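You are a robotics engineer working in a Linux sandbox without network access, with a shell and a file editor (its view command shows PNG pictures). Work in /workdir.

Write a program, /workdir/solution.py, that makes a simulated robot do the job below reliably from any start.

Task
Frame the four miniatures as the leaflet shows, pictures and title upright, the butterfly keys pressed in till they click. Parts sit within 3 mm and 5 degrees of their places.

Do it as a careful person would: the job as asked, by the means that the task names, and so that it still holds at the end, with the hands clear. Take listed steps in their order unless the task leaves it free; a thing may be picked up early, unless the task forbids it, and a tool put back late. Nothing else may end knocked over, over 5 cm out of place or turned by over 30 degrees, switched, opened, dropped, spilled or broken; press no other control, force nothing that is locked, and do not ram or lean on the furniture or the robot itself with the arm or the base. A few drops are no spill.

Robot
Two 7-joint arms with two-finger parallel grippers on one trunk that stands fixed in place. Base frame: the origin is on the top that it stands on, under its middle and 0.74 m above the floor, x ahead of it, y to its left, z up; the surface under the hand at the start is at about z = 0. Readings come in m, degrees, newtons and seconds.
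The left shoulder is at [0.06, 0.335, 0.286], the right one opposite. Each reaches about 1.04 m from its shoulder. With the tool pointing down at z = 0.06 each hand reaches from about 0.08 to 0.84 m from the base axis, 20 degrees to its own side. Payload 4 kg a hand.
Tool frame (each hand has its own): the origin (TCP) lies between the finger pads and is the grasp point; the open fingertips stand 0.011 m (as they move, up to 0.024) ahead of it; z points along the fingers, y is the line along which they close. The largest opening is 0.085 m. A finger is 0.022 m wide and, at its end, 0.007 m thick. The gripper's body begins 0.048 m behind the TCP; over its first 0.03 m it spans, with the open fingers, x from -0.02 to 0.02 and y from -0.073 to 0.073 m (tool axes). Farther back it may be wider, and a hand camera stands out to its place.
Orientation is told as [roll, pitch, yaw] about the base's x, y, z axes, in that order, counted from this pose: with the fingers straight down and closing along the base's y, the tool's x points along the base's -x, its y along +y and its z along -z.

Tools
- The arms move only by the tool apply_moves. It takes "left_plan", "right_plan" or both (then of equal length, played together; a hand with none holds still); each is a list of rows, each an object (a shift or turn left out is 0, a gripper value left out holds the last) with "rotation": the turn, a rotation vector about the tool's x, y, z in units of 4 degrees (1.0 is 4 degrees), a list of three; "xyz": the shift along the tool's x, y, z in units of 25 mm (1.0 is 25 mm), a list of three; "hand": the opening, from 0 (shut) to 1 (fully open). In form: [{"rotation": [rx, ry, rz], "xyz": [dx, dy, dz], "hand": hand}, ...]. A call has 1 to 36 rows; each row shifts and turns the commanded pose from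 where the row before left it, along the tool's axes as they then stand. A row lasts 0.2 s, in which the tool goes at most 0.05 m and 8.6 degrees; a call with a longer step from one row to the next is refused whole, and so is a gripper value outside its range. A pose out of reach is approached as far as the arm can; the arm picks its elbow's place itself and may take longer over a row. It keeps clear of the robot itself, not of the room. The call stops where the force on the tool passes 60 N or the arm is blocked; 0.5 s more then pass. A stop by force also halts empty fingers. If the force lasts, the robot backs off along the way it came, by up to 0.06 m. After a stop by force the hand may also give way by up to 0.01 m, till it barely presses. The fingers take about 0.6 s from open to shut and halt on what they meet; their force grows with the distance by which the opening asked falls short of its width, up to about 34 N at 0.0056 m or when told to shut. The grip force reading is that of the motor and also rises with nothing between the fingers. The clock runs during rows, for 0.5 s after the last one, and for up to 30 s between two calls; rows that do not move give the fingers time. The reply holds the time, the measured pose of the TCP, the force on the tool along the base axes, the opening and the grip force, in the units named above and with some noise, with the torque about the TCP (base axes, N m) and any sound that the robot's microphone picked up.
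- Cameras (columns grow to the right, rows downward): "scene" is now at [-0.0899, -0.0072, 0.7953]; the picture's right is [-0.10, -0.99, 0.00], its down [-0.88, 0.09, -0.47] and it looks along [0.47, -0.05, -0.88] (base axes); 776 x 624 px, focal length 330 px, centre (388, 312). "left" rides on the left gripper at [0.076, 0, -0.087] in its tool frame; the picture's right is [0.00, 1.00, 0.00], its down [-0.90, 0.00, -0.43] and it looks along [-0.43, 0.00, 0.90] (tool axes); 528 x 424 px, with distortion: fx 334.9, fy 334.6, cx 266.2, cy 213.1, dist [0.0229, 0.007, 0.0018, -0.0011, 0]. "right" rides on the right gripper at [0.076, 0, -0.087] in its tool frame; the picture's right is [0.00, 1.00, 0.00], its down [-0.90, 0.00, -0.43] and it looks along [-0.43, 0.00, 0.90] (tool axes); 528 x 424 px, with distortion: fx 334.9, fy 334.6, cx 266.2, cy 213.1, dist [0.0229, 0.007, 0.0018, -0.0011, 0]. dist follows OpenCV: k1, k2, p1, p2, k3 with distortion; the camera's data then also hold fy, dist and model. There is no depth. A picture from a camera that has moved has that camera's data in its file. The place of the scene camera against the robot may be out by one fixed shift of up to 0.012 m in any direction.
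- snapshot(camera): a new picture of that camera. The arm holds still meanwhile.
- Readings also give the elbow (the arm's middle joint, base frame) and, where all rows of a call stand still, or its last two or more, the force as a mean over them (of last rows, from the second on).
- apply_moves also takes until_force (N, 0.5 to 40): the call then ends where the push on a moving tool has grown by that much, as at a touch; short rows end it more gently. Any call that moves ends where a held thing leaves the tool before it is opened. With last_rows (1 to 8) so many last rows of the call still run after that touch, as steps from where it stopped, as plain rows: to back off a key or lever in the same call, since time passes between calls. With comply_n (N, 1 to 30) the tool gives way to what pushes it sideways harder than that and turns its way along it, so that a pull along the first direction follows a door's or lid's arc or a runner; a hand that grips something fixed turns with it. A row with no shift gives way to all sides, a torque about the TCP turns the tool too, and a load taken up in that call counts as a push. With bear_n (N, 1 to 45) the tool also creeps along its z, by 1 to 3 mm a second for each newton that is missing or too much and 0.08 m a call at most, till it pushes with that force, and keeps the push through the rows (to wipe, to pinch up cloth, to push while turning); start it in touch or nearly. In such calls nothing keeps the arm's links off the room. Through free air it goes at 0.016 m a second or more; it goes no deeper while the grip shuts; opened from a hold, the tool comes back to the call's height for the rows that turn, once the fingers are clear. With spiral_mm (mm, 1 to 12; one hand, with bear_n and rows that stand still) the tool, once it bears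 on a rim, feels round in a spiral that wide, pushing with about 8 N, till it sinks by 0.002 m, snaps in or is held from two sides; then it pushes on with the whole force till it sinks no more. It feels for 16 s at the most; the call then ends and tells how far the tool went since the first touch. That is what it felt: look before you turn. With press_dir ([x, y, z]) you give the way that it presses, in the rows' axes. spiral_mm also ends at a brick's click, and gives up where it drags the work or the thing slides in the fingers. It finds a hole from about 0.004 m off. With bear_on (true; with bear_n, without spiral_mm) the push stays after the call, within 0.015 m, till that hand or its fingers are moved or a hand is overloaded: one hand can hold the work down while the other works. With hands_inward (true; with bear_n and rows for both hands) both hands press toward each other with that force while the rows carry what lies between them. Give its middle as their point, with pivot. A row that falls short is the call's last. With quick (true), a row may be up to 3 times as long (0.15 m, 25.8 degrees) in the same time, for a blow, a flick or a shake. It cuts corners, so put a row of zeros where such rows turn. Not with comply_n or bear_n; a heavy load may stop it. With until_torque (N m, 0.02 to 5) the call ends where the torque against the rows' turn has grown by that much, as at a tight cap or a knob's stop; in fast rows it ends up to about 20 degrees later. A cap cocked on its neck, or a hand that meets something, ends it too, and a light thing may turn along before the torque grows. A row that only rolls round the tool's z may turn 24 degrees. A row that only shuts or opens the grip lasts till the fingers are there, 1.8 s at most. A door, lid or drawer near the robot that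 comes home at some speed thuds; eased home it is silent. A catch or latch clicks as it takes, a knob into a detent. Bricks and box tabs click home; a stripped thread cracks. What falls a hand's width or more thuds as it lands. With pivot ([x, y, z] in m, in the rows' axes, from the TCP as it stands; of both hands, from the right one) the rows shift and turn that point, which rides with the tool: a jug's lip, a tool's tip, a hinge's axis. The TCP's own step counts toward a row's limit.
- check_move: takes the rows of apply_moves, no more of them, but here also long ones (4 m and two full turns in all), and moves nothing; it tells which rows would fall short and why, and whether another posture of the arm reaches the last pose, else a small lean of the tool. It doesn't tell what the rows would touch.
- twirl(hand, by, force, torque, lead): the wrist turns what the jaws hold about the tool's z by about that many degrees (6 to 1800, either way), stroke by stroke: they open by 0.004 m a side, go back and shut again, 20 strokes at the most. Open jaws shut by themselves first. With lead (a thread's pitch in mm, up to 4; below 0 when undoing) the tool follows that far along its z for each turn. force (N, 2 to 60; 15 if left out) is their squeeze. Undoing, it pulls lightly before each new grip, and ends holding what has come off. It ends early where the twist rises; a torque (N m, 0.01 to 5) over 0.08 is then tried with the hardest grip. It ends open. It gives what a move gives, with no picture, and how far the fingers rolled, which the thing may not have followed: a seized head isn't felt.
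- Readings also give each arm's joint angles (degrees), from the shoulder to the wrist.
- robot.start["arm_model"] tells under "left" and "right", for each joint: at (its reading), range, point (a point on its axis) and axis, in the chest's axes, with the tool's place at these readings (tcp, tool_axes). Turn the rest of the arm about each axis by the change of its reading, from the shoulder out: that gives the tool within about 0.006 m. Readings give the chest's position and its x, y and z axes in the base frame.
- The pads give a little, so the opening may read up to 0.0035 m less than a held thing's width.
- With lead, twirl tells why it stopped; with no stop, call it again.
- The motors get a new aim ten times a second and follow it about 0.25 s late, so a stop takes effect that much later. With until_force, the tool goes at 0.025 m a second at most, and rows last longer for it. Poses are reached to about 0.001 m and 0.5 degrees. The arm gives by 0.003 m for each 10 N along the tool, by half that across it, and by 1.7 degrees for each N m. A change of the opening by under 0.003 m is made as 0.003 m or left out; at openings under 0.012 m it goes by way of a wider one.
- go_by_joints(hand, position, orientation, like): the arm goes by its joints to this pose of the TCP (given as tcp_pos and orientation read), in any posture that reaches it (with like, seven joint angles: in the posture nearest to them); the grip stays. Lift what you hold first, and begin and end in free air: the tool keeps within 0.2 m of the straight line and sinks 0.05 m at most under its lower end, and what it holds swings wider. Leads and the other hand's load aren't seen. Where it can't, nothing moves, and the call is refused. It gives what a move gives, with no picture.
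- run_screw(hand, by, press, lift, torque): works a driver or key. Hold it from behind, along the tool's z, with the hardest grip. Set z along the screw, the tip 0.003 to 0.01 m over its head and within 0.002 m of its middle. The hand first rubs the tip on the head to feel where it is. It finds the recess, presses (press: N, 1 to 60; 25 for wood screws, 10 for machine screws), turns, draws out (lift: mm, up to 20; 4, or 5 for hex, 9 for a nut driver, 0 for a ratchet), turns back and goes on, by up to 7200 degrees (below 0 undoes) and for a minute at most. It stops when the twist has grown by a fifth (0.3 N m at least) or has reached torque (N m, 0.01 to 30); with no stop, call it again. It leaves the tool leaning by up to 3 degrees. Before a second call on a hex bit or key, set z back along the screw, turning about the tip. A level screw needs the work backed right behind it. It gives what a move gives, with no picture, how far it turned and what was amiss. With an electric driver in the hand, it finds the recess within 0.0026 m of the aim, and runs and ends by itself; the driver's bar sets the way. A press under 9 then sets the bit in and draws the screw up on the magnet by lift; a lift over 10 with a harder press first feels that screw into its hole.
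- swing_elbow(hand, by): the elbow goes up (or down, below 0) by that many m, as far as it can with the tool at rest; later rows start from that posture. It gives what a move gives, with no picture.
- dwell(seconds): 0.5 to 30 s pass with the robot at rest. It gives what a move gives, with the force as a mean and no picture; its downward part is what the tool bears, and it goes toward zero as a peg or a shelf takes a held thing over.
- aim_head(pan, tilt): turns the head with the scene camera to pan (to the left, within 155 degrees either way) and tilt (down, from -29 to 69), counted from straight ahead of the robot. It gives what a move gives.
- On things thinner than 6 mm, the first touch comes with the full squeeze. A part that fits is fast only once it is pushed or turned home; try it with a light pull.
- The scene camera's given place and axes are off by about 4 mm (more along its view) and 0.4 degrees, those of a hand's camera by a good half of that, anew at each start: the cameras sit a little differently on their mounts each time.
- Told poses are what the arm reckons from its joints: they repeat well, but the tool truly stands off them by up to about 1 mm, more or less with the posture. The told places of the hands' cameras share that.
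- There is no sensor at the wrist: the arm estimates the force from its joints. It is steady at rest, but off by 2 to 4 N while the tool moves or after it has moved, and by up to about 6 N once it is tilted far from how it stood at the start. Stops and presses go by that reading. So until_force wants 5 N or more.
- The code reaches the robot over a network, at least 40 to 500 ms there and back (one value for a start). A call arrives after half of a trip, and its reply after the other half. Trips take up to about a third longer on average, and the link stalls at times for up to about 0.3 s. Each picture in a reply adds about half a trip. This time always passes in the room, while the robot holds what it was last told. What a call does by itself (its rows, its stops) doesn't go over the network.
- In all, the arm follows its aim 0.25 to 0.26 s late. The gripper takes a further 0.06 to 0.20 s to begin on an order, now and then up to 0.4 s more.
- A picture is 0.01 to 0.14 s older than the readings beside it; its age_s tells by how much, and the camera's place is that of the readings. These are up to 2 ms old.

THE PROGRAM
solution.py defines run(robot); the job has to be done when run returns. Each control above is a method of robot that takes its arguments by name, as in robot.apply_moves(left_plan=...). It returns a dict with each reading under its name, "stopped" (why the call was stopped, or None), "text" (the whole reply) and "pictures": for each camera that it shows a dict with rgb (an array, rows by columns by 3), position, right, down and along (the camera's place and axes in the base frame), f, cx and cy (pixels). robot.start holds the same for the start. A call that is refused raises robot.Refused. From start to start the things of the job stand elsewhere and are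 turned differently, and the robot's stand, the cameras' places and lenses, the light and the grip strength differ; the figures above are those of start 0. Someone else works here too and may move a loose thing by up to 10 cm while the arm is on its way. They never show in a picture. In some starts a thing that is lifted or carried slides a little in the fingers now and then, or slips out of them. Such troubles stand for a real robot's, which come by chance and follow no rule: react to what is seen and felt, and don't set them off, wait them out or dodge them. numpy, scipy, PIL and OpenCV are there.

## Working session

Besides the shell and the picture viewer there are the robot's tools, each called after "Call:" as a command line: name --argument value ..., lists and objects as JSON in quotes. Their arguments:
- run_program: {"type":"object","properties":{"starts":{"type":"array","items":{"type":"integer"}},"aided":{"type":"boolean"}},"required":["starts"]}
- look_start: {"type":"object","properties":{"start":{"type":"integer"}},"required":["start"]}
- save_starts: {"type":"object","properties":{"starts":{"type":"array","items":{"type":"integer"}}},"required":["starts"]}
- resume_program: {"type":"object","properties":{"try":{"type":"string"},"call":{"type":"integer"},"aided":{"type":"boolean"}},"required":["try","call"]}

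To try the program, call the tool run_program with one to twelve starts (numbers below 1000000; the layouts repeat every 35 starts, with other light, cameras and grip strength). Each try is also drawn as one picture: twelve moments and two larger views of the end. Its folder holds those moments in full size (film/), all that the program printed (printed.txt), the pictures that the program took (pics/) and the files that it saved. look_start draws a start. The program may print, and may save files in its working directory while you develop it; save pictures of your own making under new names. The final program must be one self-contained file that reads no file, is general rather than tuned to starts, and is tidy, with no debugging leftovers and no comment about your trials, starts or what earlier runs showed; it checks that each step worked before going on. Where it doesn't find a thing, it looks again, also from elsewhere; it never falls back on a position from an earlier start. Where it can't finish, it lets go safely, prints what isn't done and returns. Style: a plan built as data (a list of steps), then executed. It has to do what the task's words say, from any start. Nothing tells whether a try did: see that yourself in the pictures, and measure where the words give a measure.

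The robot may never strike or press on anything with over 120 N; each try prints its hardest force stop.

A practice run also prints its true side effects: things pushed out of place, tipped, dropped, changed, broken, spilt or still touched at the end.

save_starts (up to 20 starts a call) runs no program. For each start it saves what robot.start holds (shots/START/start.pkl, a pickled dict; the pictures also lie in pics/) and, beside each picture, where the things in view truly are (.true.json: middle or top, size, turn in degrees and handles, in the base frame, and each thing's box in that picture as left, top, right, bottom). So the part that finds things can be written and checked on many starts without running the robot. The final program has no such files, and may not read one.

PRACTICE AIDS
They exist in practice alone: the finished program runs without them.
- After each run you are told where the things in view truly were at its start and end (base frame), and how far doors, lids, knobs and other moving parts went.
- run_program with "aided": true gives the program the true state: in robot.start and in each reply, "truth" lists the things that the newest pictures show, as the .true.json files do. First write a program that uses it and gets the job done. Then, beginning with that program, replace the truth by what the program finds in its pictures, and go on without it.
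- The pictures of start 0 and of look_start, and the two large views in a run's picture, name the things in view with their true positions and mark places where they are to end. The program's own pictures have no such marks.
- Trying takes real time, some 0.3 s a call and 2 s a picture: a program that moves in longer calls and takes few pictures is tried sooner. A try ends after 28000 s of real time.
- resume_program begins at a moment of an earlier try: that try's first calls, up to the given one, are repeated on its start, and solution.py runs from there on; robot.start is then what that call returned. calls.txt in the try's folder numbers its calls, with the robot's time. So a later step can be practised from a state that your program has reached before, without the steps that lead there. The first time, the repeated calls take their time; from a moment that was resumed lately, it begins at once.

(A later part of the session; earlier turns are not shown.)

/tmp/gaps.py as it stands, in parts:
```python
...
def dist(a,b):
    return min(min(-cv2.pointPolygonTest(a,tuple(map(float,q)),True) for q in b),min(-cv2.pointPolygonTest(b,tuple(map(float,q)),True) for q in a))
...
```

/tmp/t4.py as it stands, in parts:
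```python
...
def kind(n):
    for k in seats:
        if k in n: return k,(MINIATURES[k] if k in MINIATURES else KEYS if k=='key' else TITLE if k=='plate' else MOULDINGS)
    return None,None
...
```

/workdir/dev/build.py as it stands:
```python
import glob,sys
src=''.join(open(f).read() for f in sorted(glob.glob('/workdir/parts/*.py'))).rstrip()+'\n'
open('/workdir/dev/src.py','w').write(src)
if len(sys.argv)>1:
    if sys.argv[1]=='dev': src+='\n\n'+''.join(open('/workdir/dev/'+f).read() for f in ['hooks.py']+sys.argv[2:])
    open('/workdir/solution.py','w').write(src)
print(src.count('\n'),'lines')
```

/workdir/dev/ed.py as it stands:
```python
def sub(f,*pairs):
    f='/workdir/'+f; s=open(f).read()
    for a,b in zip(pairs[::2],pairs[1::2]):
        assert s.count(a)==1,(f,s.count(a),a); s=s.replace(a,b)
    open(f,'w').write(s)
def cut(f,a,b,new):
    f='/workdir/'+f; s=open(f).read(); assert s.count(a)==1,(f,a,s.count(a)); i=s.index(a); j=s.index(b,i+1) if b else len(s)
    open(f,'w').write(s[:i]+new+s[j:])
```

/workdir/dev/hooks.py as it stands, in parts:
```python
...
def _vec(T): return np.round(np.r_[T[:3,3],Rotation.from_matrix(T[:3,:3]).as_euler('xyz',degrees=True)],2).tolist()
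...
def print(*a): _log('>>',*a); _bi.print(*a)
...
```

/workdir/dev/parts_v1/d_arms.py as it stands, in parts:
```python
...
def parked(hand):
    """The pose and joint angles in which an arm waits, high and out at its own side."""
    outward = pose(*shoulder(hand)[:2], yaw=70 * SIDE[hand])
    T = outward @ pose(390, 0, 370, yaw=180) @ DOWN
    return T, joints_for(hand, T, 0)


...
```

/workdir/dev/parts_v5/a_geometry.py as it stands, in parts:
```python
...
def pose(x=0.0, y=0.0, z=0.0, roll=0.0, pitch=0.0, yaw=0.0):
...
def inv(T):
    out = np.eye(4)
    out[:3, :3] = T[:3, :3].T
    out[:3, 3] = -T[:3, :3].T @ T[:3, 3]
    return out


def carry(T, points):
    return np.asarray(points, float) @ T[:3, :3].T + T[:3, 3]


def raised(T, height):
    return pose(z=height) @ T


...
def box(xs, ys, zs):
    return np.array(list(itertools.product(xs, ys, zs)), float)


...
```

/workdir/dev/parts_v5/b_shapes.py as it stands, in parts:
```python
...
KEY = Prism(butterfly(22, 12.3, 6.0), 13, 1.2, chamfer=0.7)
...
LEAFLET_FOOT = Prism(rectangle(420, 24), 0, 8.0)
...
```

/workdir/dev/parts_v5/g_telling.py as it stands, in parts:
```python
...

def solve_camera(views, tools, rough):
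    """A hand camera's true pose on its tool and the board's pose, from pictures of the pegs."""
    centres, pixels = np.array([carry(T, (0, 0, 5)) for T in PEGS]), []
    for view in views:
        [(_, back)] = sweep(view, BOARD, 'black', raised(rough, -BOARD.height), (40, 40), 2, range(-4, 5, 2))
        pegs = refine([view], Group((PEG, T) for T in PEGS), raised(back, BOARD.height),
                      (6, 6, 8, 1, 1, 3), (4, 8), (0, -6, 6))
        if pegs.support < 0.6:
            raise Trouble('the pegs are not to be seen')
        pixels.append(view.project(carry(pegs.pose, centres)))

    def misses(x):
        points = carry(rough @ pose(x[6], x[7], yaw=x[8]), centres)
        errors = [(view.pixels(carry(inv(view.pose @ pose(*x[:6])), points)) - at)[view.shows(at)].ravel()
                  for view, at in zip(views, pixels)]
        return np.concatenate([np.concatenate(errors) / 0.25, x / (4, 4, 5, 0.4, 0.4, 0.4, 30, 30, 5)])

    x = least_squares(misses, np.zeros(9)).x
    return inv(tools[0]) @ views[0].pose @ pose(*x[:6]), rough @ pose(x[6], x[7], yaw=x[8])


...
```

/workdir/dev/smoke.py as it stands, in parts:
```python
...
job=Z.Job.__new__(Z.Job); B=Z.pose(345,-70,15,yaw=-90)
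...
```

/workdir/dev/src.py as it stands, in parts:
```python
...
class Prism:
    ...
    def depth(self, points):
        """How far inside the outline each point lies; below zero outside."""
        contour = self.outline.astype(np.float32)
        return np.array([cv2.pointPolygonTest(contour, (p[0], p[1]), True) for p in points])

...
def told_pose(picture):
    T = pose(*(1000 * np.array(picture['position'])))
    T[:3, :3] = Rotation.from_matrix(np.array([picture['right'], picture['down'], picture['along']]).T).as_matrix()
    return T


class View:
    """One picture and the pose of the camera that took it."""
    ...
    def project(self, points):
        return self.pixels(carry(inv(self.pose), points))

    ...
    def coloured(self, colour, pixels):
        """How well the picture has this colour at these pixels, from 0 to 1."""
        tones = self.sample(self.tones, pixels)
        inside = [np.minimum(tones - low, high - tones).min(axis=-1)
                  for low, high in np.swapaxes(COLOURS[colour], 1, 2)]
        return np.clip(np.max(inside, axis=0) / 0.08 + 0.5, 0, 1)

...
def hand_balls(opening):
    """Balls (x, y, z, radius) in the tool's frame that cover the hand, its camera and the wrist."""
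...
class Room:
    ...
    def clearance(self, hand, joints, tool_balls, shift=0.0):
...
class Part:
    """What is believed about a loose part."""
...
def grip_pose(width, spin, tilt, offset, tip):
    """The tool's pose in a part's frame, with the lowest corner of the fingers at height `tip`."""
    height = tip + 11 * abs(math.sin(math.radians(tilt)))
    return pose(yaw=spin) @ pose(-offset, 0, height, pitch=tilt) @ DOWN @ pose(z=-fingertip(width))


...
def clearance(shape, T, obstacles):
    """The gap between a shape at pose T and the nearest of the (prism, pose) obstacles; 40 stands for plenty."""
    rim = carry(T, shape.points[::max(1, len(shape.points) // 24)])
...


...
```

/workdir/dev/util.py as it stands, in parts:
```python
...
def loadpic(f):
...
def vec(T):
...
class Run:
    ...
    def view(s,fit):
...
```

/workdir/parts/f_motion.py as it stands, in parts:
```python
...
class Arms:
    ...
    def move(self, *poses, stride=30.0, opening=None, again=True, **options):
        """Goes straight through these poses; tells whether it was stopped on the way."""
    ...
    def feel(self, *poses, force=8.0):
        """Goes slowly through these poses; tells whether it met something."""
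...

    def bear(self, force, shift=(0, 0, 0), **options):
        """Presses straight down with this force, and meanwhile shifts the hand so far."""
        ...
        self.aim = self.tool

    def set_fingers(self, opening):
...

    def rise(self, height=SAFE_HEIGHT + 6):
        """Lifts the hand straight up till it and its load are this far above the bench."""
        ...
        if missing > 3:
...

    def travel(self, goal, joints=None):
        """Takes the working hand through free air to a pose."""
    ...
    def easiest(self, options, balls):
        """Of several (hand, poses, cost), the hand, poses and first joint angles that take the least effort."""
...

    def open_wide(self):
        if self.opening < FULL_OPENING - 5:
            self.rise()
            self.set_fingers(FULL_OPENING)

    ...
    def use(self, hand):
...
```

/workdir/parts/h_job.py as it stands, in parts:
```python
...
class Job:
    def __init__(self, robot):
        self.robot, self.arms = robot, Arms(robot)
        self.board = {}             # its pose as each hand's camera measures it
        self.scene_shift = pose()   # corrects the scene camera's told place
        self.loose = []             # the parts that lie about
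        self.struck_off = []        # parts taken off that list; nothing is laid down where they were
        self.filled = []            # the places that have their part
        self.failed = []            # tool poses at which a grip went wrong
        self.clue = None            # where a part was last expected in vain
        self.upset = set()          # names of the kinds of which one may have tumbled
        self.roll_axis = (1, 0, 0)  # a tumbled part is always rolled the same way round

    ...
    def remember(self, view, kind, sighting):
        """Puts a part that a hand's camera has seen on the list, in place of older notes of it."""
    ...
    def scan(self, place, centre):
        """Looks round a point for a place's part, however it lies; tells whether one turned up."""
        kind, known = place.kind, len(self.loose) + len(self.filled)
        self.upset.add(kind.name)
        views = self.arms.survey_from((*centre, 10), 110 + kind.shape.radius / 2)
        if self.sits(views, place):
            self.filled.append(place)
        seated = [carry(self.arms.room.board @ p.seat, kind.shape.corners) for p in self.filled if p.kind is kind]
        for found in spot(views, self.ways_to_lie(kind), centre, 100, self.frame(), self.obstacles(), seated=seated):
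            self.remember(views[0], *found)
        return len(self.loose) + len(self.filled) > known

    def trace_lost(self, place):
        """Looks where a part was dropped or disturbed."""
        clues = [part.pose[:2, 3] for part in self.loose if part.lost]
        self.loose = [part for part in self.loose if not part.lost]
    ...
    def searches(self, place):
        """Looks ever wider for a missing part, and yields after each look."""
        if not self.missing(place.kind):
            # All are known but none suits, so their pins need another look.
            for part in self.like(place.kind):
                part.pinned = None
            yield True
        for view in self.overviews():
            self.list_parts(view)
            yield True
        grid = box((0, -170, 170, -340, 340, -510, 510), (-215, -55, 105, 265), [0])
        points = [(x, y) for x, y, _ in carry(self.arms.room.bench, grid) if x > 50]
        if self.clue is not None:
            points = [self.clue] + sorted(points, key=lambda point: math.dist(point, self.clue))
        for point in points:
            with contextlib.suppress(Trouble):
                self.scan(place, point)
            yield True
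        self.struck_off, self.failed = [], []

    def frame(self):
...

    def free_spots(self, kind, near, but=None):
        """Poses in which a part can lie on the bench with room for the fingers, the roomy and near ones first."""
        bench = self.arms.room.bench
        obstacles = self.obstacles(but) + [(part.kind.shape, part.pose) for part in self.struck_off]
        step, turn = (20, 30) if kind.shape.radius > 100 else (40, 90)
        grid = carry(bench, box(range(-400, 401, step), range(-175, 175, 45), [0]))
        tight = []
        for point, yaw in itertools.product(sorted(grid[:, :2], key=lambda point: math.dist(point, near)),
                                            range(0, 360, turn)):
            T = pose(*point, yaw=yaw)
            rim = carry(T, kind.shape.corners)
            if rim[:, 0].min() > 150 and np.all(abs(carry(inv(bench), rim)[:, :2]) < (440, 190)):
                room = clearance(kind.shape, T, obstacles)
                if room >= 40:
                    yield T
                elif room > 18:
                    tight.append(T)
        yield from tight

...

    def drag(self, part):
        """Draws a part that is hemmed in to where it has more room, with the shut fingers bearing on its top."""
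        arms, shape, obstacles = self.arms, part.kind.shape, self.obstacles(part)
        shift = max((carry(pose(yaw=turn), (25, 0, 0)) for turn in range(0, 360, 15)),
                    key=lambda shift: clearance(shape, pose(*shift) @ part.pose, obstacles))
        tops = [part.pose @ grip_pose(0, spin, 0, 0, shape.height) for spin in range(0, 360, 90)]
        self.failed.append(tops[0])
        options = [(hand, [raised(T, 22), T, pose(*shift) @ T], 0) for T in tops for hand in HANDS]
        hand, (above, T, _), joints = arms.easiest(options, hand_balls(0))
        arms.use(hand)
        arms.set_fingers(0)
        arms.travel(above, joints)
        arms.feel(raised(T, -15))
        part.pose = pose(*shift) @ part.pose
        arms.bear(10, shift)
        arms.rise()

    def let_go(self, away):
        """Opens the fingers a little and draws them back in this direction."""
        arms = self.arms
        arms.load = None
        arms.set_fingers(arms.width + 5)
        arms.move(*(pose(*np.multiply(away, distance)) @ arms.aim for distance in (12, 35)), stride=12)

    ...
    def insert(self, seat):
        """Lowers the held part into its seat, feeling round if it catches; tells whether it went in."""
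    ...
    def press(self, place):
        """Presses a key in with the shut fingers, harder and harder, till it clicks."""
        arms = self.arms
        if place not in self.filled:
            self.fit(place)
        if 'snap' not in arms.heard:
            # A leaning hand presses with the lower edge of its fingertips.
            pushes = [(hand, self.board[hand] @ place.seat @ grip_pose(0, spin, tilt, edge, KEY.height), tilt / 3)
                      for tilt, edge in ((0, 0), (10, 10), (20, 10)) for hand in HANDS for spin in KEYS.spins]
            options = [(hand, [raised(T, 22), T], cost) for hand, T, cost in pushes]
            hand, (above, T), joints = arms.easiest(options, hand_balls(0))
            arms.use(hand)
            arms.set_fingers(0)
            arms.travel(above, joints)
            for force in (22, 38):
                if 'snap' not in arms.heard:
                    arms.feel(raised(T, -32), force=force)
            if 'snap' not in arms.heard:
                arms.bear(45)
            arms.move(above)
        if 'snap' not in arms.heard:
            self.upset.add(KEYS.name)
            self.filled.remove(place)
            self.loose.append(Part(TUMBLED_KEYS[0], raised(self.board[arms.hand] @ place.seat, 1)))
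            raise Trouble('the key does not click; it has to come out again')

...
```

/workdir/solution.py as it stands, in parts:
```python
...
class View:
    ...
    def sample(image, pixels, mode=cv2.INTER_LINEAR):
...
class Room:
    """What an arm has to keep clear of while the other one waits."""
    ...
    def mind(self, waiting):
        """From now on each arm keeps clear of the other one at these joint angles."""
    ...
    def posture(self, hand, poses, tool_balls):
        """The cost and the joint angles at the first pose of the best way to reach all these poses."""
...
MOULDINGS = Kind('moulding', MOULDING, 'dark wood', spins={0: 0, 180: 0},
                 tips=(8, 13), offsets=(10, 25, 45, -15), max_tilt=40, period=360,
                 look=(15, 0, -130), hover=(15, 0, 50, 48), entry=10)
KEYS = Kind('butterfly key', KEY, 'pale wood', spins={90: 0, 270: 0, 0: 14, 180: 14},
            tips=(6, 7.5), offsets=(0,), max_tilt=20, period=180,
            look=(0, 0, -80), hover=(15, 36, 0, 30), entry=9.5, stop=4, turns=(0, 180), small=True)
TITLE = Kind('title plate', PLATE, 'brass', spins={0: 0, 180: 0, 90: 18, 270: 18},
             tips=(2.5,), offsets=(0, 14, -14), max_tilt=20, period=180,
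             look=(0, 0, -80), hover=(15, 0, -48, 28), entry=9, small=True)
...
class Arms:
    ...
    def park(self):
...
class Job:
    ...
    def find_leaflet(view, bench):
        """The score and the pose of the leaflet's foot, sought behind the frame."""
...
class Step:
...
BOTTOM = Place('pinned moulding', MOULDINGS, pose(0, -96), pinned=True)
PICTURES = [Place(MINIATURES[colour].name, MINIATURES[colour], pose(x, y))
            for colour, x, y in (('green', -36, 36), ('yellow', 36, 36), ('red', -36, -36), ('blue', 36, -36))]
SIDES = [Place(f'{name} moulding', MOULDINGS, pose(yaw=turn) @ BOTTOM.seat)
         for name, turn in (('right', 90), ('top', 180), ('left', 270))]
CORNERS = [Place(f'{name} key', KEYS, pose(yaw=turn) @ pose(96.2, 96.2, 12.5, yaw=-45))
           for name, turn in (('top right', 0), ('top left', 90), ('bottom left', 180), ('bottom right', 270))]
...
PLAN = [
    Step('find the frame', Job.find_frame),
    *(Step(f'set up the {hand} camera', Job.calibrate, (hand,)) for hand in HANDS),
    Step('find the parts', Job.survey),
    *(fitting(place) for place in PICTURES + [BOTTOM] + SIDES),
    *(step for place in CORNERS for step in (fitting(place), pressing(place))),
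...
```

```bash
cd /workdir && python3 - <<'E'
import sys; sys.path.insert(0,'dev')
from ed import sub,cut
sub('parts/f_motion.py',
'''    def open_wide(self):''','''    def poise(self, spots):
        """Brings shut fingers over a spot, given as a pose for each hand; returns the tool's pose at the touch."""
        # A leaning hand touches with the lower edge of its fingertips.
        touches = [(hand, spots[hand] @ grip_pose(0, spin, tilt, edge, 0), tilt / 3)
                   for tilt, edge in ((0, 0), (10, 10), (20, 10)) for hand in HANDS for spin in (90, 270, 0, 180)]
        hand, (above, T), joints = self.easiest([(hand, [raised(T, 22), T], cost) for hand, T, cost in touches],
                                                hand_balls(0))
        self.use(hand)
        self.set_fingers(0)
        self.travel(above, joints)
        return T

    def open_wide(self):''')
cut('parts/h_job.py','    def drag(self, part):','    def let_go(','''    def drag(self, part):
        """Draws a part that cannot be gripped to where it has more room, with the shut fingers bearing on its top."""
        arms, shape = self.arms, part.kind.shape
        obstacles = self.obstacles(part) + [(LEAFLET_FOOT, arms.room.leaflet @ pose(y=12))]
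        shift = max((carry(pose(yaw=turn), (25, 0, 0)) for turn in range(0, 360, 15)),
                    key=lambda shift: clearance(shape, pose(*shift) @ part.pose, obstacles))
        self.failed.append(part.pose)
        arms.feel(raised(arms.poise(dict.fromkeys(HANDS, raised(part.pose, shape.height))), -15))
        part.pose = pose(*shift) @ part.pose
        arms.bear(10, shift)
        arms.rise()

''')
cut('parts/h_job.py','''            # A leaning hand presses with''','''            for force in (22, 38):''','''            T = arms.poise({hand: raised(self.board[hand] @ place.seat, KEY.height) for hand in HANDS})
''')
sub('parts/h_job.py','            arms.move(above)\n','            arms.move(raised(T, 22))\n',
'''        self.upset = set() ''','''        self.strays = []            # what looks like a small part, but lies in no known way
        self.upset = set() ''',
'''            self.remember(views[0], *found)
        return len''','''            self.remember(views[0], *found)
        for T in patches(views[0], kind, centre) if kind.small else ():
            x, y, _ = carry(inv(self.arms.room.leaflet), T[:3, 3])
            if abs(x) < 450 and y < 5 and clearance(PEG_SIZED, T, self.obstacles()) > 0:
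                self.strays.append(Part(kind, T))
        return len''',
'''        if self.clue is not None:
            points = [self.clue] + sorted(points, key=lambda point: math.dist(point, self.clue))
''','''        self.strays = []
        if self.clue is not None:
            points = [self.clue] + sorted(points, key=lambda point: math.dist(point, self.clue))
''',
'''        self.struck_off, self.failed = [], []
''','''        for part in self.strays[:1]:
            self.drag(part)
            self.scan(place, part.pose[:2, 3])
            yield True
        self.struck_off, self.failed = [], []
''')
sub('parts/g_telling.py','''def solve_camera(''','''def patches(view, kind, centre):
    """The places round `centre` where a patch has the colour and about the size of this kind of part."""
    steps, radius = np.arange(-100, 101), kind.shape.radius
    grid = box(steps + centre[0], steps + centre[1], [10]).reshape(len(steps), len(steps), 3)
    mask = np.uint8(view.coloured(kind.colour, view.project(grid)) > 0.5)
    count, labels = cv2.connectedComponents(cv2.morphologyEx(mask, cv2.MORPH_OPEN, np.ones((5, 5))))
    for points in (grid[labels == label, :2] for label in range(1, count)):
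        middle = points.mean(axis=0)
        if len(points) > 11 * radius and 0.6 < np.linalg.norm(points - middle, axis=1).max() / radius < 1.35:
            yield pose(*middle)


def solve_camera(''')
E
grep -n "^JIG\|^BOARD\|^PLATE\b\|^PEG\b\|^MAST" parts/b_shapes.py; grep -n "def box" -A4 parts/a_geometry.py
```

```text
92:PLATE = Prism(rectangle(76, 18), 9, 2.0)
94:JIG_BASE = Prism(rectangle(259, 259), 6, 6.0, foot_weight=0)
95:JIG_RIM = Prism(rectangle(241.6, 241.6), 12, 6.0, foot_weight=0)
96:BOARD = Prism(rectangle(224, 224), 15, 6.0, foot_weight=0)
99:PEG = Round((3, 0), (3, 7), (2, 9))
84:def box(xs, ys, zs):
85-    return np.array(list(itertools.product(xs, ys, zs)), float)
86-
87-
88-def rectangle(length, width):
```

```bash
cd /workdir && python3 - <<'E'
import sys; sys.path.insert(0,'dev')
from ed import sub,cut
cut('parts/h_job.py','        for T in patches(views[0]','        return len(self.loose)','''        if kind.small:
            self.strays += [Part(kind, T) for T in patches(views[0], kind, centre) if self.in_the_open(T[:3, 3])]
''')
sub('parts/h_job.py','''    def free_spots(self''','''    def in_the_open(self, point):
        """Whether a point lies on the free middle of the bench, before the leaflet and beside all that is known."""
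        room = self.arms.room
        return (abs(carry(inv(room.bench), point)[0]) < 450 and carry(inv(room.leaflet), point)[1] < 0
                and all(prism.depth([carry(inv(P), point)])[0] < -5 for prism, P in self.obstacles()))

    def free_spots(self''')
E
python3 dev/build.py
cat > /tmp/cal.py <<'E'
import sys; sys.path.insert(0,'/workdir/dev')
from util import *
out={}
for run,y in (('035_start432824',-70),('036_start98590',-270)):
    fs=sorted(f for f in glob.glob(f'/workdir/runs/{run}/pics/0[012]*.png') if 'scene' not in f and '/000' not in f)
    d={}
    for hand in HANDS:
        ff=[f for f in fs if hand in f][:2]; print(ff)
        vs=[View(p,told_pose(p)) for p in map(loadpic,ff)]
        c,b=solve_camera(vs,[v.pose for v in vs],pose(345,y,15,yaw=-90)); print(vec(c),vec(b)); d[hand]=(c.tolist(),b.tolist())
    out[y]=d
open('/workdir/dev/x_cal.py','w').write('_CAL=%r\n'%out)
E
python3 /tmp/cal.py; sed -n 272,286p runs/035_start432824/calls.txt | tr '\n' ';'; sed -n 255,275p runs/035_start432824/calls.txt | tr '\n' ';'; ls runs/035_start432824/pics/*.png | sed -n 50,66p | xargs -n1 basename | tr '\n' ' '; grep -c snapshot runs/035_start432824/calls.txt; python3 - <<'E'
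import glob,os
for run in ('035_start432824','036_start98590'):
    sn=[l.split()[0] for l in open(f'/workdir/runs/{run}/calls.txt') if 'snapshot' in l]
    fs=[os.path.basename(f)[:-4] for f in sorted(glob.glob(f'/workdir/runs/{run}/pics/*.png')) if '/000' not in f]
    print(len(sn),len(fs),[(a,b) for a,b in zip(sn,fs) if b[:3] in ('276','278','285','287','153','155','162','165')])
E
```

```text
1878 lines
['/workdir/runs/035_start432824/pics/010_left.png', '/workdir/runs/035_start432824/pics/013_left.png']
[-0.74  2.68 -0.54 -0.21  0.44  0.23] [344.52 -70.89  15.     0.     0.   -90.06]
['/workdir/runs/035_start432824/pics/020_right.png', '/workdir/runs/035_start432824/pics/023_right.png']
[-1.91  1.57  0.27 -0.04 -0.06  0.01] [344.54 -69.79  15.     0.     0.   -89.94]
['/workdir/runs/036_start98590/pics/010_left.png', '/workdir/runs/036_start98590/pics/013_left.png']
[ 1.19  0.53 -0.24  0.07  0.28  0.11] [ 345.21 -269.98   15.      0.      0.    -90.23]
['/workdir/runs/036_start98590/pics/019_right.png', '/workdir/runs/036_start98590/pics/022_right.png']
[-0.88  1.08  3.29  0.06  0.1   0.06] [ 344.52 -269.87   15.      0.      0.    -90.14]
272 561.0 s go_by_joints;273 564.1 s apply_moves;274 564.9 s apply_moves;275 567.9 s go_by_joints;276 571.4 s go_by_joints;277 571.6 s snapshot;278 573.0 s go_by_joints;279 573.1 s snapshot;280 574.3 s go_by_joints;281 575.9 s apply_moves;282 576.7 s go_by_joints;283 576.8 s snapshot;284 581.3 s go_by_joints;285 584.4 s go_by_joints;286 584.5 s snapshot;255 535.1 s go_by_joints;256 535.2 s snapshot;257 538.4 s apply_moves;258 538.5 s snapshot;259 541.3 s apply_moves;260 543.1 s apply_moves;261 544.7 s apply_moves;262 547.8 s go_by_joints;263 549.5 s go_by_joints;264 549.6 s snapshot;265 551.0 s apply_moves;266 553.6 s apply_moves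;267 554.8 s apply_moves;268 556.0 s apply_moves;269 557.5 s apply_moves;270 557.6 s snapshot;271 559.5 s apply_moves;272 561.0 s go_by_joints;273 564.1 s apply_moves;274 564.9 s apply_moves;275 567.9 s go_by_joints;212_right.png 218_right.png 224_right.png 230_left.png 232_left.png 237_left.png 244_left.png 254_right.png 256_right.png 262_right.png 268_right.png 276_right.png 278_right.png 285_right.png 287_right.png 290_right.png 296_left.png 257
257 257 [('237', '276_right'), ('239', '278_right'), ('246', '285_right'), ('248', '287_right')]
148 148 [('122', '153_right'), ('124', '155_right'), ('131', '162_right'), ('133', '165_right'), ('235', '276_left'), ('237', '278_left'), ('243', '285_left'), ('245', '287_left')]
```

```bash
cd /workdir && cat > dev/x_resume.py <<'E'
_run0=_run
def _run(rec):
    rec.start=dict(rec.start,pictures={h:rec.snapshot(camera=h)['pictures'][h] for h in HANDS})
    key=rec.start['time_s']>450; cal=_CAL[-70 if key else -270]
    def setup(job):
        arms=job.arms
        for h in HANDS: arms.camera[h]=arms.camera[h]@np.array(cal[h][0]); job.board[h]=np.array(cal[h][1])
        b=job.board['right']; arms.room=Room(b,raised(b,-15)@pose(y=238)); arms.room.mind(arms.joints)
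        for h in HANDS: arms.use(h); arms.park(); arms.room.mind(arms.joints)
        job.filled=PICTURES+[BOTTOM]+(SIDES+CORNERS[:2] if key else [])
        job.upset.add(KEYS.name if key else MOULDINGS.name)
        if key: job.clue=np.array([545.,-170.])
    titles=[s.title for s in PLAN]
    PLAN[:]=[Step('setup',setup),PLAN[3]]+(PLAN[titles.index('fit the bottom left key'):] if key else PLAN[titles.index('fit the right moulding'):])
    _run0(rec)
_dr=Job.drag
def _drag(job,part):
    a=_vec(part.pose); _dr(job,part); print('dragged',part.kind.name,a,_vec(part.pose))
Job.drag=_drag
E
python3 dev/build.py dev x_cal.py x_resume.py && python3 -c "import ast;ast.parse(open('solution.py').read())" && python3 dev/smoke.py 2>&1 | grep -v " top$" | head -8; sed -n 245p runs/035_start432824/calls.txt; python3 - <<'E'
import sys; sys.path.insert(0,'/workdir/dev')
from util import *
# offline: stray detection and reach for the drag
p=loadpic('/workdir/runs/035_start432824/pics/285_right.png'); v=View(p,told_pose(p))
print([vec(T) for T in patches(v,KEYS,(545,-170))])
p=loadpic('/workdir/runs/035_start432824/pics/412_right.png'); v=View(p,told_pose(p))
print('plate',[vec(T) for T in patches(v,TITLE,(560,-350))],[vec(T) for T in patches(v,KEYS,(560,-350))])
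p=loadpic('/workdir/runs/035_start432824/pics/318_scene.png'); v=View(p,told_pose(p))
b=pose(344.5,-70,15,yaw=-90); sc,L=Job.find_leaflet(v,raised(b,-15)); print(sc,vec(L),carry(inv(L),(570,-156,0)))
room=Room(b,L); room.mind({h:room.parked[h][1] for h in HANDS})
for tilt,edge in ((0,0),(10,10),(20,10)):
    for hand in HANDS:
        print(tilt,hand,[round(room.posture(hand,[raised(T,22),T],hand_balls(0))[0],1) for T in (pose(570,-156,13)@grip_pose(0,s,tilt,edge,0) for s in (90,270,0,180))])
E
```

```text
1954 lines
182 {'lying', 'held_pose', 'right_face', 'resting'}
     fit held moulding [298.33, -58.6, 61.39, 0.19, -0.16, -90.01] d [2.68, -0.07, -1.59, -0.01, -0.06, -0.11] sup 0.78 seen 0.58
butterfly key 13 left cost 23 [ 176. -150.    5.   70.    0.  -90.] 0.1s
butterfly key 13 left cost 19 [440. 216.   5.  70.   0.   0.] 0.0s
butterfly key 12.4 left cost 18 [ 164. -270.    6.   70.    0.   90.] 0.1s
butterfly key 12.4 left cost 19 [440. 216.   6.  70.   0.   0.] 0.0s
butterfly key 22 left cost 18 [ 160. -270.    6.   70.    0.   90.] 0.1s
butterfly key 22 left cost 19 [440. 220.   6.  70.   0.   0.] 0.0s
245 508.4 s go_by_joints
[array([ 571.12, -155.38,    0.  ,    0.  ,    0.  ,    0.  ])]
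plate [array([ 593.91, -377.18,    0.  ,    0.  ,    0.  ,    0.  ])] []
1.1089125871658325 [578.5 -64.    0.    0.    0.  -90. ] [92.  -8.5  0. ]
0 left [inf, inf, inf, inf]
0 right [inf, inf, inf, inf]
10 left [inf, inf, inf, inf]
10 right [inf, inf, np.float64(6.1), inf]
20 left [inf, inf, inf, inf]
20 right [inf, inf, inf, inf]
```

```bash
cd /workdir && python3 - <<'E'
import sys; sys.path.insert(0,'dev')
from ed import sub,cut
sub('parts/h_job.py','''        self.failed.append(part.pose)
        arms.feel(raised(arms.poise(dict.fromkeys(HANDS, raised(part.pose, shape.height))), -15))
''','''        top = pose(*shift / 8) @ raised(part.pose, shape.height)
        self.failed.append(part.pose)
        arms.feel(raised(arms.poise(dict.fromkeys(HANDS, top)), -15))
''','''            self.drag(part)
            self.scan(place, part.pose[:2, 3])
            yield True
''','''            with contextlib.suppress(Trouble):
                self.drag(part)
                self.scan(place, part.pose[:2, 3])
            yield True
''')
E
python3 dev/build.py dev x_cal.py x_resume.py
```

```text
1956 lines
```

Call:
resume_program --try "036_start98590" --call 130

```text
start 98590: the program ran to its end; ended at 1099 s after 303 calls; force stops 0; side effects: none; picture: runs/037_start98590/film.png
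truly, at the start (base frame, m): green miniature painting middle [0.074, -0.204, 0.006], turned 51.0 degrees; yellow miniature painting middle [0.455, -0.477, 0.006], turned 95.0 degrees; red miniature painting middle [0.349, -0.516, 0.006], turned -20.0 degrees; blue miniature painting middle [0.469, -0.07, 0.006], turned 115.0 degrees; pinned moulding middle [0.303, -0.681, 0.016], turned 15.0 degrees; moulding middle [0.349, 0.09, 0.011], turned 16.0 degrees; moulding middle [0.303, -0.593, 0.011], turned -1.0 degrees; moulding middle [0.269, 0.177, 0.011], turned -4.0 degrees; title plate middle [0.464, -0.558, 0.005], turned -135.0 degrees; butterfly key middle [0.307, -0.072, 0.007], turned -122.0 degrees; butterfly key middle [0.092, -0.06, 0.007], turned 90.0 degrees; butterfly key middle [0.387, -0.111, 0.007], turned -170.0 degrees; butterfly key middle [0.211, -0.046, 0.007], turned 75.0 degrees; frame back middle [0.345, -0.27, 0.015], turned -90.0 degrees; leaflet middle [0.67, -0.281, 0.133], turned -89.0 degrees; shut pencil case middle [0.365, 0.285, 0.017], turned -82.0 degrees
truly, at the end (base frame, m): green miniature painting middle [0.381, -0.234, 0.021], turned -90.0 degrees; yellow miniature painting middle [0.381, -0.306, 0.021], turned -90.0 degrees; red miniature painting middle [0.309, -0.234, 0.021], turned -89.0 degrees; blue miniature painting middle [0.31, -0.307, 0.021], turned -90.0 degrees; pinned moulding middle [0.25, -0.27, 0.031], turned -90.0 degrees; moulding middle [0.346, -0.366, 0.026], turned 0.0 degrees; moulding middle [0.441, -0.27, 0.026], turned 90.0 degrees; moulding middle [0.345, -0.174, 0.026], turned -180.0 degrees; title plate middle [0.25, -0.271, 0.042], turned -90.0 degrees; butterfly key middle [0.442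, -0.365, 0.034], turned 179.0 degrees; butterfly key middle [0.249, -0.174, 0.034], turned -179.0 degrees; butterfly key middle [0.25, -0.366, 0.034], turned 90.0 degrees; butterfly key middle [0.441, -0.174, 0.034], turned -90.0 degrees; sketchbook middle [0.355, -0.825, 0.009], turned -95.0 degrees
fit the right moulding: the fingers met something beside the moulding
fit the right moulding: the fingers met something beside the moulding
dragged moulding [349.36, 90.24, -0.02, 0.0, 0.0, 16.36] [355.83, 66.09, -0.02, 0.0, 0.0, 16.36]
fit the top left key: the butterfly key slipped out of the fingers
fit the top left key: the butterfly key lies on another face than it seemed
fit the title plate: the title plate slipped out of the fingers
fit the title plate: the title plate slipped out of the fingers
The miniatures are framed.
calls 303 sim 1098.6 real 1464
```

```bash
cd /workdir && ls runs | tail -4 && tail -3 solution.py && grep -n "dragged" -B28 -A3 runs/037_start98590/log.txt | grep -v "  fit " | cut -c1-210
```

```text
036_start294689
036_start429260
036_start98590
037_start98590
def _drag(job,part):
    a=_vec(part.pose); _dr(job,part); print('dragged',part.kind.name,a,_vec(part.pose))
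Job.drag=_drag
274-32 apply r  t 453.0 [324.9, 82.3, 166.1] [-0.2, -0.1, 16.3] F [0.3, -0.5, 0.6] w 0.0 35.0 [36, 37, -34, 89, 23, 61, 120]  
275-33 go_by r  t 454.6 [350.4, 86.9, 67.1] [-0.2, 0.0, 16.3] F [0.3, -0.3, 0.9] w 0.0 35.3 [37, 47, -30, 91, 29, 50, 118]  
276-34 apply r {'until_force': 8.0} t 457.7 [350.4, 86.8, 45.9] [-0.2, -0.1, 16.3] F [0.0, -0.4, 3.2] w 0.0 35.1 [38, 49, -29, 92, 30, 48, 117] stopped in row 10 (right hand): touch 
277-35 apply r {'bear_n': 10} t 459.2 [357.3, 66.6, 45.8] [0.3, -0.4, 16.3] F [0.6, 4.1, 7.6] w 0.0 34.1 [35, 47, -29, 95, 30, 45, 118]  
278-36 apply r  t 460.7 [356.9, 63.3, 81.6] [0.3, -0.2, 16.1] F [2.2, 0.2, -1.7] w 0.0 35.0 [33, 44, -32, 94, 28, 50, 120]  
279:>> dragged moulding [349.36, 90.24, -0.02, 0.0, 0.0, 16.36] [355.83, 66.09, -0.02, 0.0, 0.0, 16.36]
280-37 apply r  t 464.2 [356.9, 64.0, 84.8] [0.3, -0.1, 16.2] F [2.0, -0.4, -1.0] w 0.0 35.0 [33, 44, -32, 94, 28, 50, 120]  
281-38 apply r  t 466.1 [357.1, 63.5, 84.9] [0.0, 0.0, 16.1] F [2.0, 0.3, -0.6] w 85.3 0.0 [33, 44, -32, 94, 28, 51, 120]  
282-39 go_by r  t 467.6 [331.9, 59.2, 161.5] [0.1, 0.0, 16.1] F [0.9, -1.0, -1.2] w 85.3 0.0 [32, 36, -36, 93, 24, 59, 121]  
```

View /workdir/runs/037_start98590/film.png

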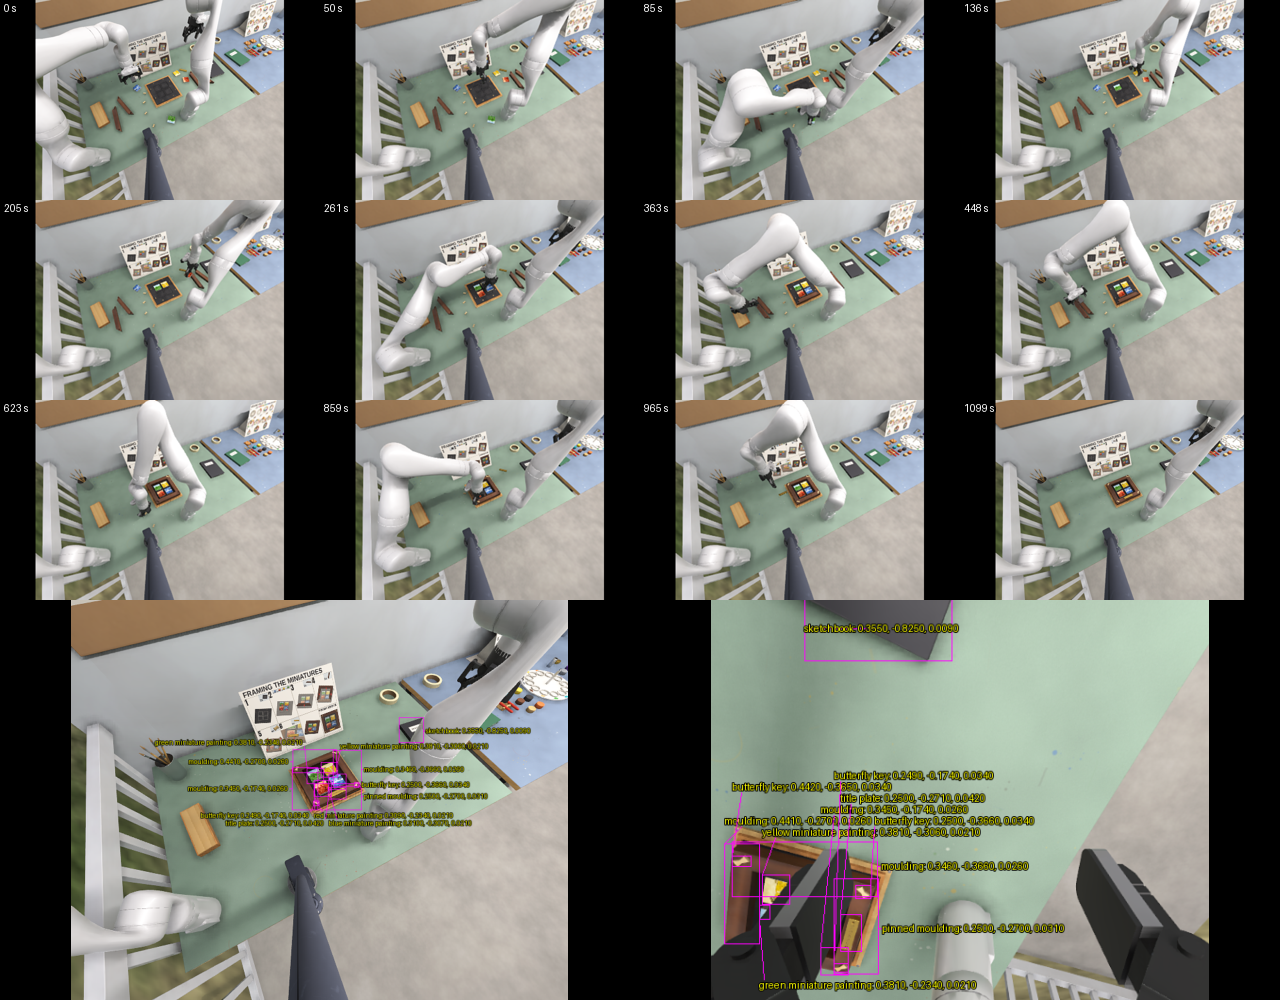

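Call:
resume_program --try "035_start432824" --call 245

```text
start 432824: the program ran to its end; ended at 1070 s after 284 calls; force stops 0; side effects: none; picture: runs/038_start432824/film.png
truly, at the start (base frame, m): green miniature painting middle [0.141, 0.095, 0.006], turned -99.0 degrees; yellow miniature painting middle [0.48, -0.276, 0.006], turned -133.0 degrees; red miniature painting middle [0.288, -0.312, 0.006], turned 162.0 degrees; blue miniature painting middle [0.503, 0.104, 0.006], turned -140.0 degrees; pinned moulding middle [0.327, -0.494, 0.016], turned 7.0 degrees; moulding middle [0.411, 0.186, 0.011], turned 4.0 degrees; moulding middle [0.298, -0.387, 0.011], turned -5.0 degrees; moulding middle [0.246, 0.349, 0.011], turned 160.0 degrees; title plate middle [0.594, -0.38, 0.005], turned 146.0 degrees; butterfly key middle [0.521, -0.175, 0.007], turned 155.0 degrees; butterfly key middle [0.195, -0.032, 0.007], turned -78.0 degrees; butterfly key middle [0.258, -0.224, 0.007], turned 156.0 degrees; butterfly key middle [0.217, 0.186, 0.007], turned -94.0 degrees; frame back middle [0.345, -0.07, 0.015], turned -90.0 degrees; leaflet middle [0.669, -0.07, 0.133], turned -90.0 degrees
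truly, at the end (base frame, m): green miniature painting middle [0.38, -0.034, 0.021], turned -90.0 degrees; yellow miniature painting middle [0.381, -0.106, 0.021], turned -90.0 degrees; red miniature painting middle [0.309, -0.033, 0.021], turned -90.0 degrees; blue miniature painting middle [0.309, -0.107, 0.021], turned -90.0 degrees; pinned moulding middle [0.248, -0.07, 0.031], turned -90.0 degrees; moulding middle [0.345, -0.166, 0.026], turned 0.0 degrees; moulding middle [0.441, -0.07, 0.026], turned 90.0 degrees; moulding middle [0.345, 0.026, 0.026], turned -180.0 degrees; title plate middle [0.248, -0.07, 0.042], turned -90.0 degrees; butterfly key middle [0.248, -0.166, 0.034], turned -90.0 degrees; butterfly key middle [0.249, 0.026, 0.034], turned 0.0 degrees; butterfly key middle [0.441, -0.166, 0.034], turned -180.0 degrees; butterfly key middle [0.441, 0.026, 0.034], turned -90.0 degrees; sketchbook middle [0.355, -0.625, 0.009], turned -95.0 degrees; shut pencil case middle [0.365, 0.485, 0.017], turned -82.0 degrees
dragged butterfly key [569.63, -158.11, 0.0, 0.0, 0.0, 0.0] [544.63, -158.11, 0.0, 0.0, 0.0, 0.0]
fit the bottom right key: no butterfly key is to be found within reach
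The miniatures are framed.
calls 284 sim 1070.1 real 1077
```

```bash
cd /workdir && python3 dev/build.py && python3 dev/build.py final && grep -n "dragged" -B6 -A60 runs/038_start432824/log.txt | cut -c1-190 | awk '!/  fit / || /sup 0\.[6-9]/' | head -70
```

```text
1880 lines
1880 lines
867-166 apply r  t 823.8 [584.9, -530.4, 115.1] [-0.1, 24.8, 90.1] F [1.1, -0.8, 0.6] w 0.0 33.3 [-22, 46, -25, 86, 51, 61, -115]  
868-167 go_by r  t 830.4 [500.1, -232.8, 95.4] [6.9, -10.0, -135.7] F [-0.8, -0.9, -0.8] w 0.0 33.2 [1, 42, -30, 96, 34, 59, -2]  
869-168 go_by r  t 838.1 [560.6, -157.7, 60.3] [-0.2, 10.0, -0.1] F [-1.8, 0.3, 0.3] w 0.0 33.2 [-5, 61, -48, 74, 38, 72, 136]  
870-169 apply r {'until_force': 8.0} t 840.2 [560.7, -158.0, 49.5] [-0.2, 9.9, -0.1] F [-1.0, -0.5, 0.5] w 0.0 32.5 [-5, 61, -47, 74, 38, 70, 136] stopped in row 7 (right hand): touch 
871-170 apply r {'bear_n': 10} t 841.4 [535.2, -158.1, 43.0] [-0.2, 9.9, -0.2] F [-2.7, 0.0, 0.4] w 0.0 32.9 [-6, 60, -47, 81, 39, 67, 133]  
872-171 apply r  t 842.8 [535.7, -158.3, 86.5] [-0.2, 9.9, -0.2] F [-0.9, 0.8, 0.3] w 0.0 33.0 [-6, 56, -49, 79, 36, 71, 134]  
873:>> dragged butterfly key [569.63, -158.11, 0.0, 0.0, 0.0, 0.0] [544.63, -158.11, 0.0, 0.0, 0.0, 0.0]
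874-172 apply r  t 844.5 [535.8, -158.2, 86.5] [-0.2, 9.9, -0.2] F [-1.1, 0.8, 0.2] w 85.1 0.2 [-6, 56, -49, 79, 36, 71, 134]  
875-173 go_by r  t 845.6 [565.1, -183.5, 125.0] [-0.1, 9.9, -0.2] F [0.3, -0.7, -0.5] w 85.1 0.0 [-8, 56, -50, 72, 35, 78, 140]  
876-174 snapshot right
877-175 apply r  t 846.8 [565.3, -133.2, 125.0] [-0.2, 10.0, -0.1] F [-0.6, -0.1, -1.8] w 85.1 0.1 [-2, 57, -49, 67, 34, 80, 137]  
878-176 snapshot right
879-     fit sits group [345.09, -69.8, 14.99, -0.0, -0.0, -90.26] d [0.01, 0.55, -0.01, -0.0, -0.0, -0.31] sup 0.79 seen 0.08
893-     fit lying KEY_ON_SIDE [558.25, -155.74, 0.0, -0.0, -0.0, 121.35] d [-0.49, -1.59, 0.0, -0.0, -0.0, 1.35] sup 0.96 seen 0.60
894-     fit resting KEY_ON_SIDE [461.88, -191.39, 36.46, -0.72, 2.05, -0.06] d [6.46, 0.61, 36.46, -0.72, 2.05, -10.06] sup 0.77 seen 0.71
896-     fit resting KEY_ON_SIDE [470.13, -179.08, -4.58, 8.66, -0.34, 89.78] d [-2.97, 2.5, -4.58, 8.66, -0.34, -0.22] sup 0.71 seen 1.00
898-     fit resting KEY_ON_SIDE [461.95, -191.39, 36.5, -0.76, 1.77, -0.02] d [4.55, 0.94, 24.5, -0.76, 1.77, -10.02] sup 0.77 seen 0.71
900-     fit resting KEY_ON_SIDE [471.08, -170.94, -2.38, 5.39, -9.91, 88.84] d [5.17, 3.55, -14.38, 5.39, -9.91, -1.16] sup 0.72 seen 1.00
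902-     fit lying KEY_ON_END [553.49, -153.62, 0.0, 0.0, -0.0, 30.28] d [0.99, -0.01, 0.0, 0.0, -0.0, 0.28] sup 0.76 seen 0.75
903-     fit resting KEY_ON_END [455.12, -170.64, -11.27, 18.37, -52.5, 76.36] d [23.43, 3.5, -11.27, 18.37, -52.5, -23.64] sup 0.62 seen 1.00
909->> fit the bottom right key: no butterfly key is to be found within reach
910-177 go_by r  t 854.7 [493.7, -533.8, 255.9] [-7.3, -6.6, -121.9] F [0.4, 0.5, -1.1] w 85.1 0.0 [-39, 35, -30, 73, 20, 86, 66]  
911-178 go_by r  t 858.8 [193.3, -696.4, 370.2] [0.1, -0.1, 110.1] F [-0.9, -0.8, 1.4] w 85.1 0.1 [-67, 10, 4, 83, -1, 86, 1]  
912-179 snapshot scene
913-180 go_by r  t 860.2 [193.4, -696.4, 369.9] [0.1, 0.0, 110.1] F [-1.1, -0.4, 1.1] w 85.1 0.1 [-67, 10, 4, 83, -1, 86, 1]  
914-181 snapshot right
915-182 go_by r  t 861.4 [193.4, -696.4, 370.0] [0.1, 0.0, 110.1] F [-1.2, -0.2, 1.0] w 85.1 0.1 [-67, 10, 4, 83, -1, 86, 1]  
916-183 go_by l  t 862.2 [193.4, 696.5, 369.7] [0.2, 0.0, -110.1] F [-0.9, -0.5, -1.0] w 84.9 0.1 [-68, 10, 2, 83, -1, 86, 1]  
917-184 snapshot left
918-185 go_by l  t 867.3 [490.5, 250.4, 255.7] [-6.8, 5.2, -146.9] F [-0.3, -0.5, -0.5] w 84.9 0.2 [15, 21, -1, 90, 9, 70, -53]  
919-186 go_by l  t 869.6 [544.5, -133.4, 124.1] [-0.2, 10.1, 180.0] F [-2.2, 0.3, 1.0] w 84.9 0.0 [38, 56, -24, 56, 30, 67, -62]  
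920-187 snapshot left
921-188 apply l  t 870.7 [546.0, -181.5, 124.1] [-0.2, 10.0, -179.8] F [-1.3, 1.8, 1.0] w 84.9 0.0 [43, 62, -23, 42, 29, 74, -60]  
922-189 snapshot left
923-     fit sits group [343.98, -69.59, 14.99, 0.01, -0.01, -90.18] d [-1.3, -0.53, -0.01, 0.01, -0.01, -0.12] sup 0.85 seen 0.20
927-     fit resting KEY [474.08, -187.38, 3.89, 6.65, 10.03, 87.78] d [-0.27, 0.46, 3.89, 6.65, 10.03, 7.78] sup 0.62 seen 1.00
930-     fit resting KEY [468.6, -61.43, -9.65, 4.74, 1.24, 70.4] d [3.48, 7.71, -9.65, 4.74, 1.24, -9.6] sup 0.63 seen 0.80
931-     fit resting KEY [459.05, -57.73, -26.15, 3.33, 1.7, 72.69] d [0.64, 8.85, -17.28, -1.46, 0.65, 2.25] sup 0.65 seen 0.44
```

```bash
cd /workdir && cp -r parts dev/parts_v6 && cp solution.py dev/final_v5.py && awk 'length>120{print FILENAME": "FNR}' solution.py; grep -n "_CAL\|_log\|open(\|truth\|pickle" solution.py; python3 -c "import solution; print(len(solution.PLAN),'steps')"; python3 dev/smoke.py 2>&1 | grep -v " top$" | tail -3; python3 -c "
import random,os
used={int(d.split('start')[1]) for d in os.listdir('runs') if 'start' in d}
r=random.SystemRandom()
n=[35*r.randrange(100,28000)+l for l in r.sample(range(35),12)]
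print(n,[x%35 for x in n],set(n)&used)
"
```

```text
1422:            self.strays += [Part(kind, T) for T in patches(views[0], kind, centre) if self.in_the_open(T[:3, 3])]
1468:    def in_the_open(self, point):
22 steps
moulding 32 right cost 10 [ 158. -390.    8.   48.    0.   90.] 0.3s bench 0.0 [  1.  28.   9.  42.  14.  80.  91. 123.]
moulding 32 right cost 11 [ 158. -390.    8.   48.    0.   90.] 0.3s bench 0.0 [ 28.   1.  42.   9.  80.  14. 123.  91.]
moulding 32 right cost 11 [170. -70.   0.   0.   0. -90.] 2.7s bench 0.0 [ 15.  15.  34.  34.  70.  70. 163. 163.]
[708608, 225338, 565775, 952890, 367062, 604444, 863005, 858259, 467793, 232886, 702287, 181540] [33, 8, 0, 15, 17, 29, 10, 24, 18, 31, 12, 30] set()
```

```bash
cd /workdir && sed -i 's/in_the_open/on_free_bench/' parts/h_job.py && python3 dev/build.py && python3 dev/build.py final && awk 'length>120{print FILENAME": "FNR}' solution.py; python3 -c "import solution; print('ok')"; rm -rf dev/parts_v6; cp -r parts dev/parts_v6; cp solution.py dev/final_v5.py
```

```text
1880 lines
1880 lines
ok
```

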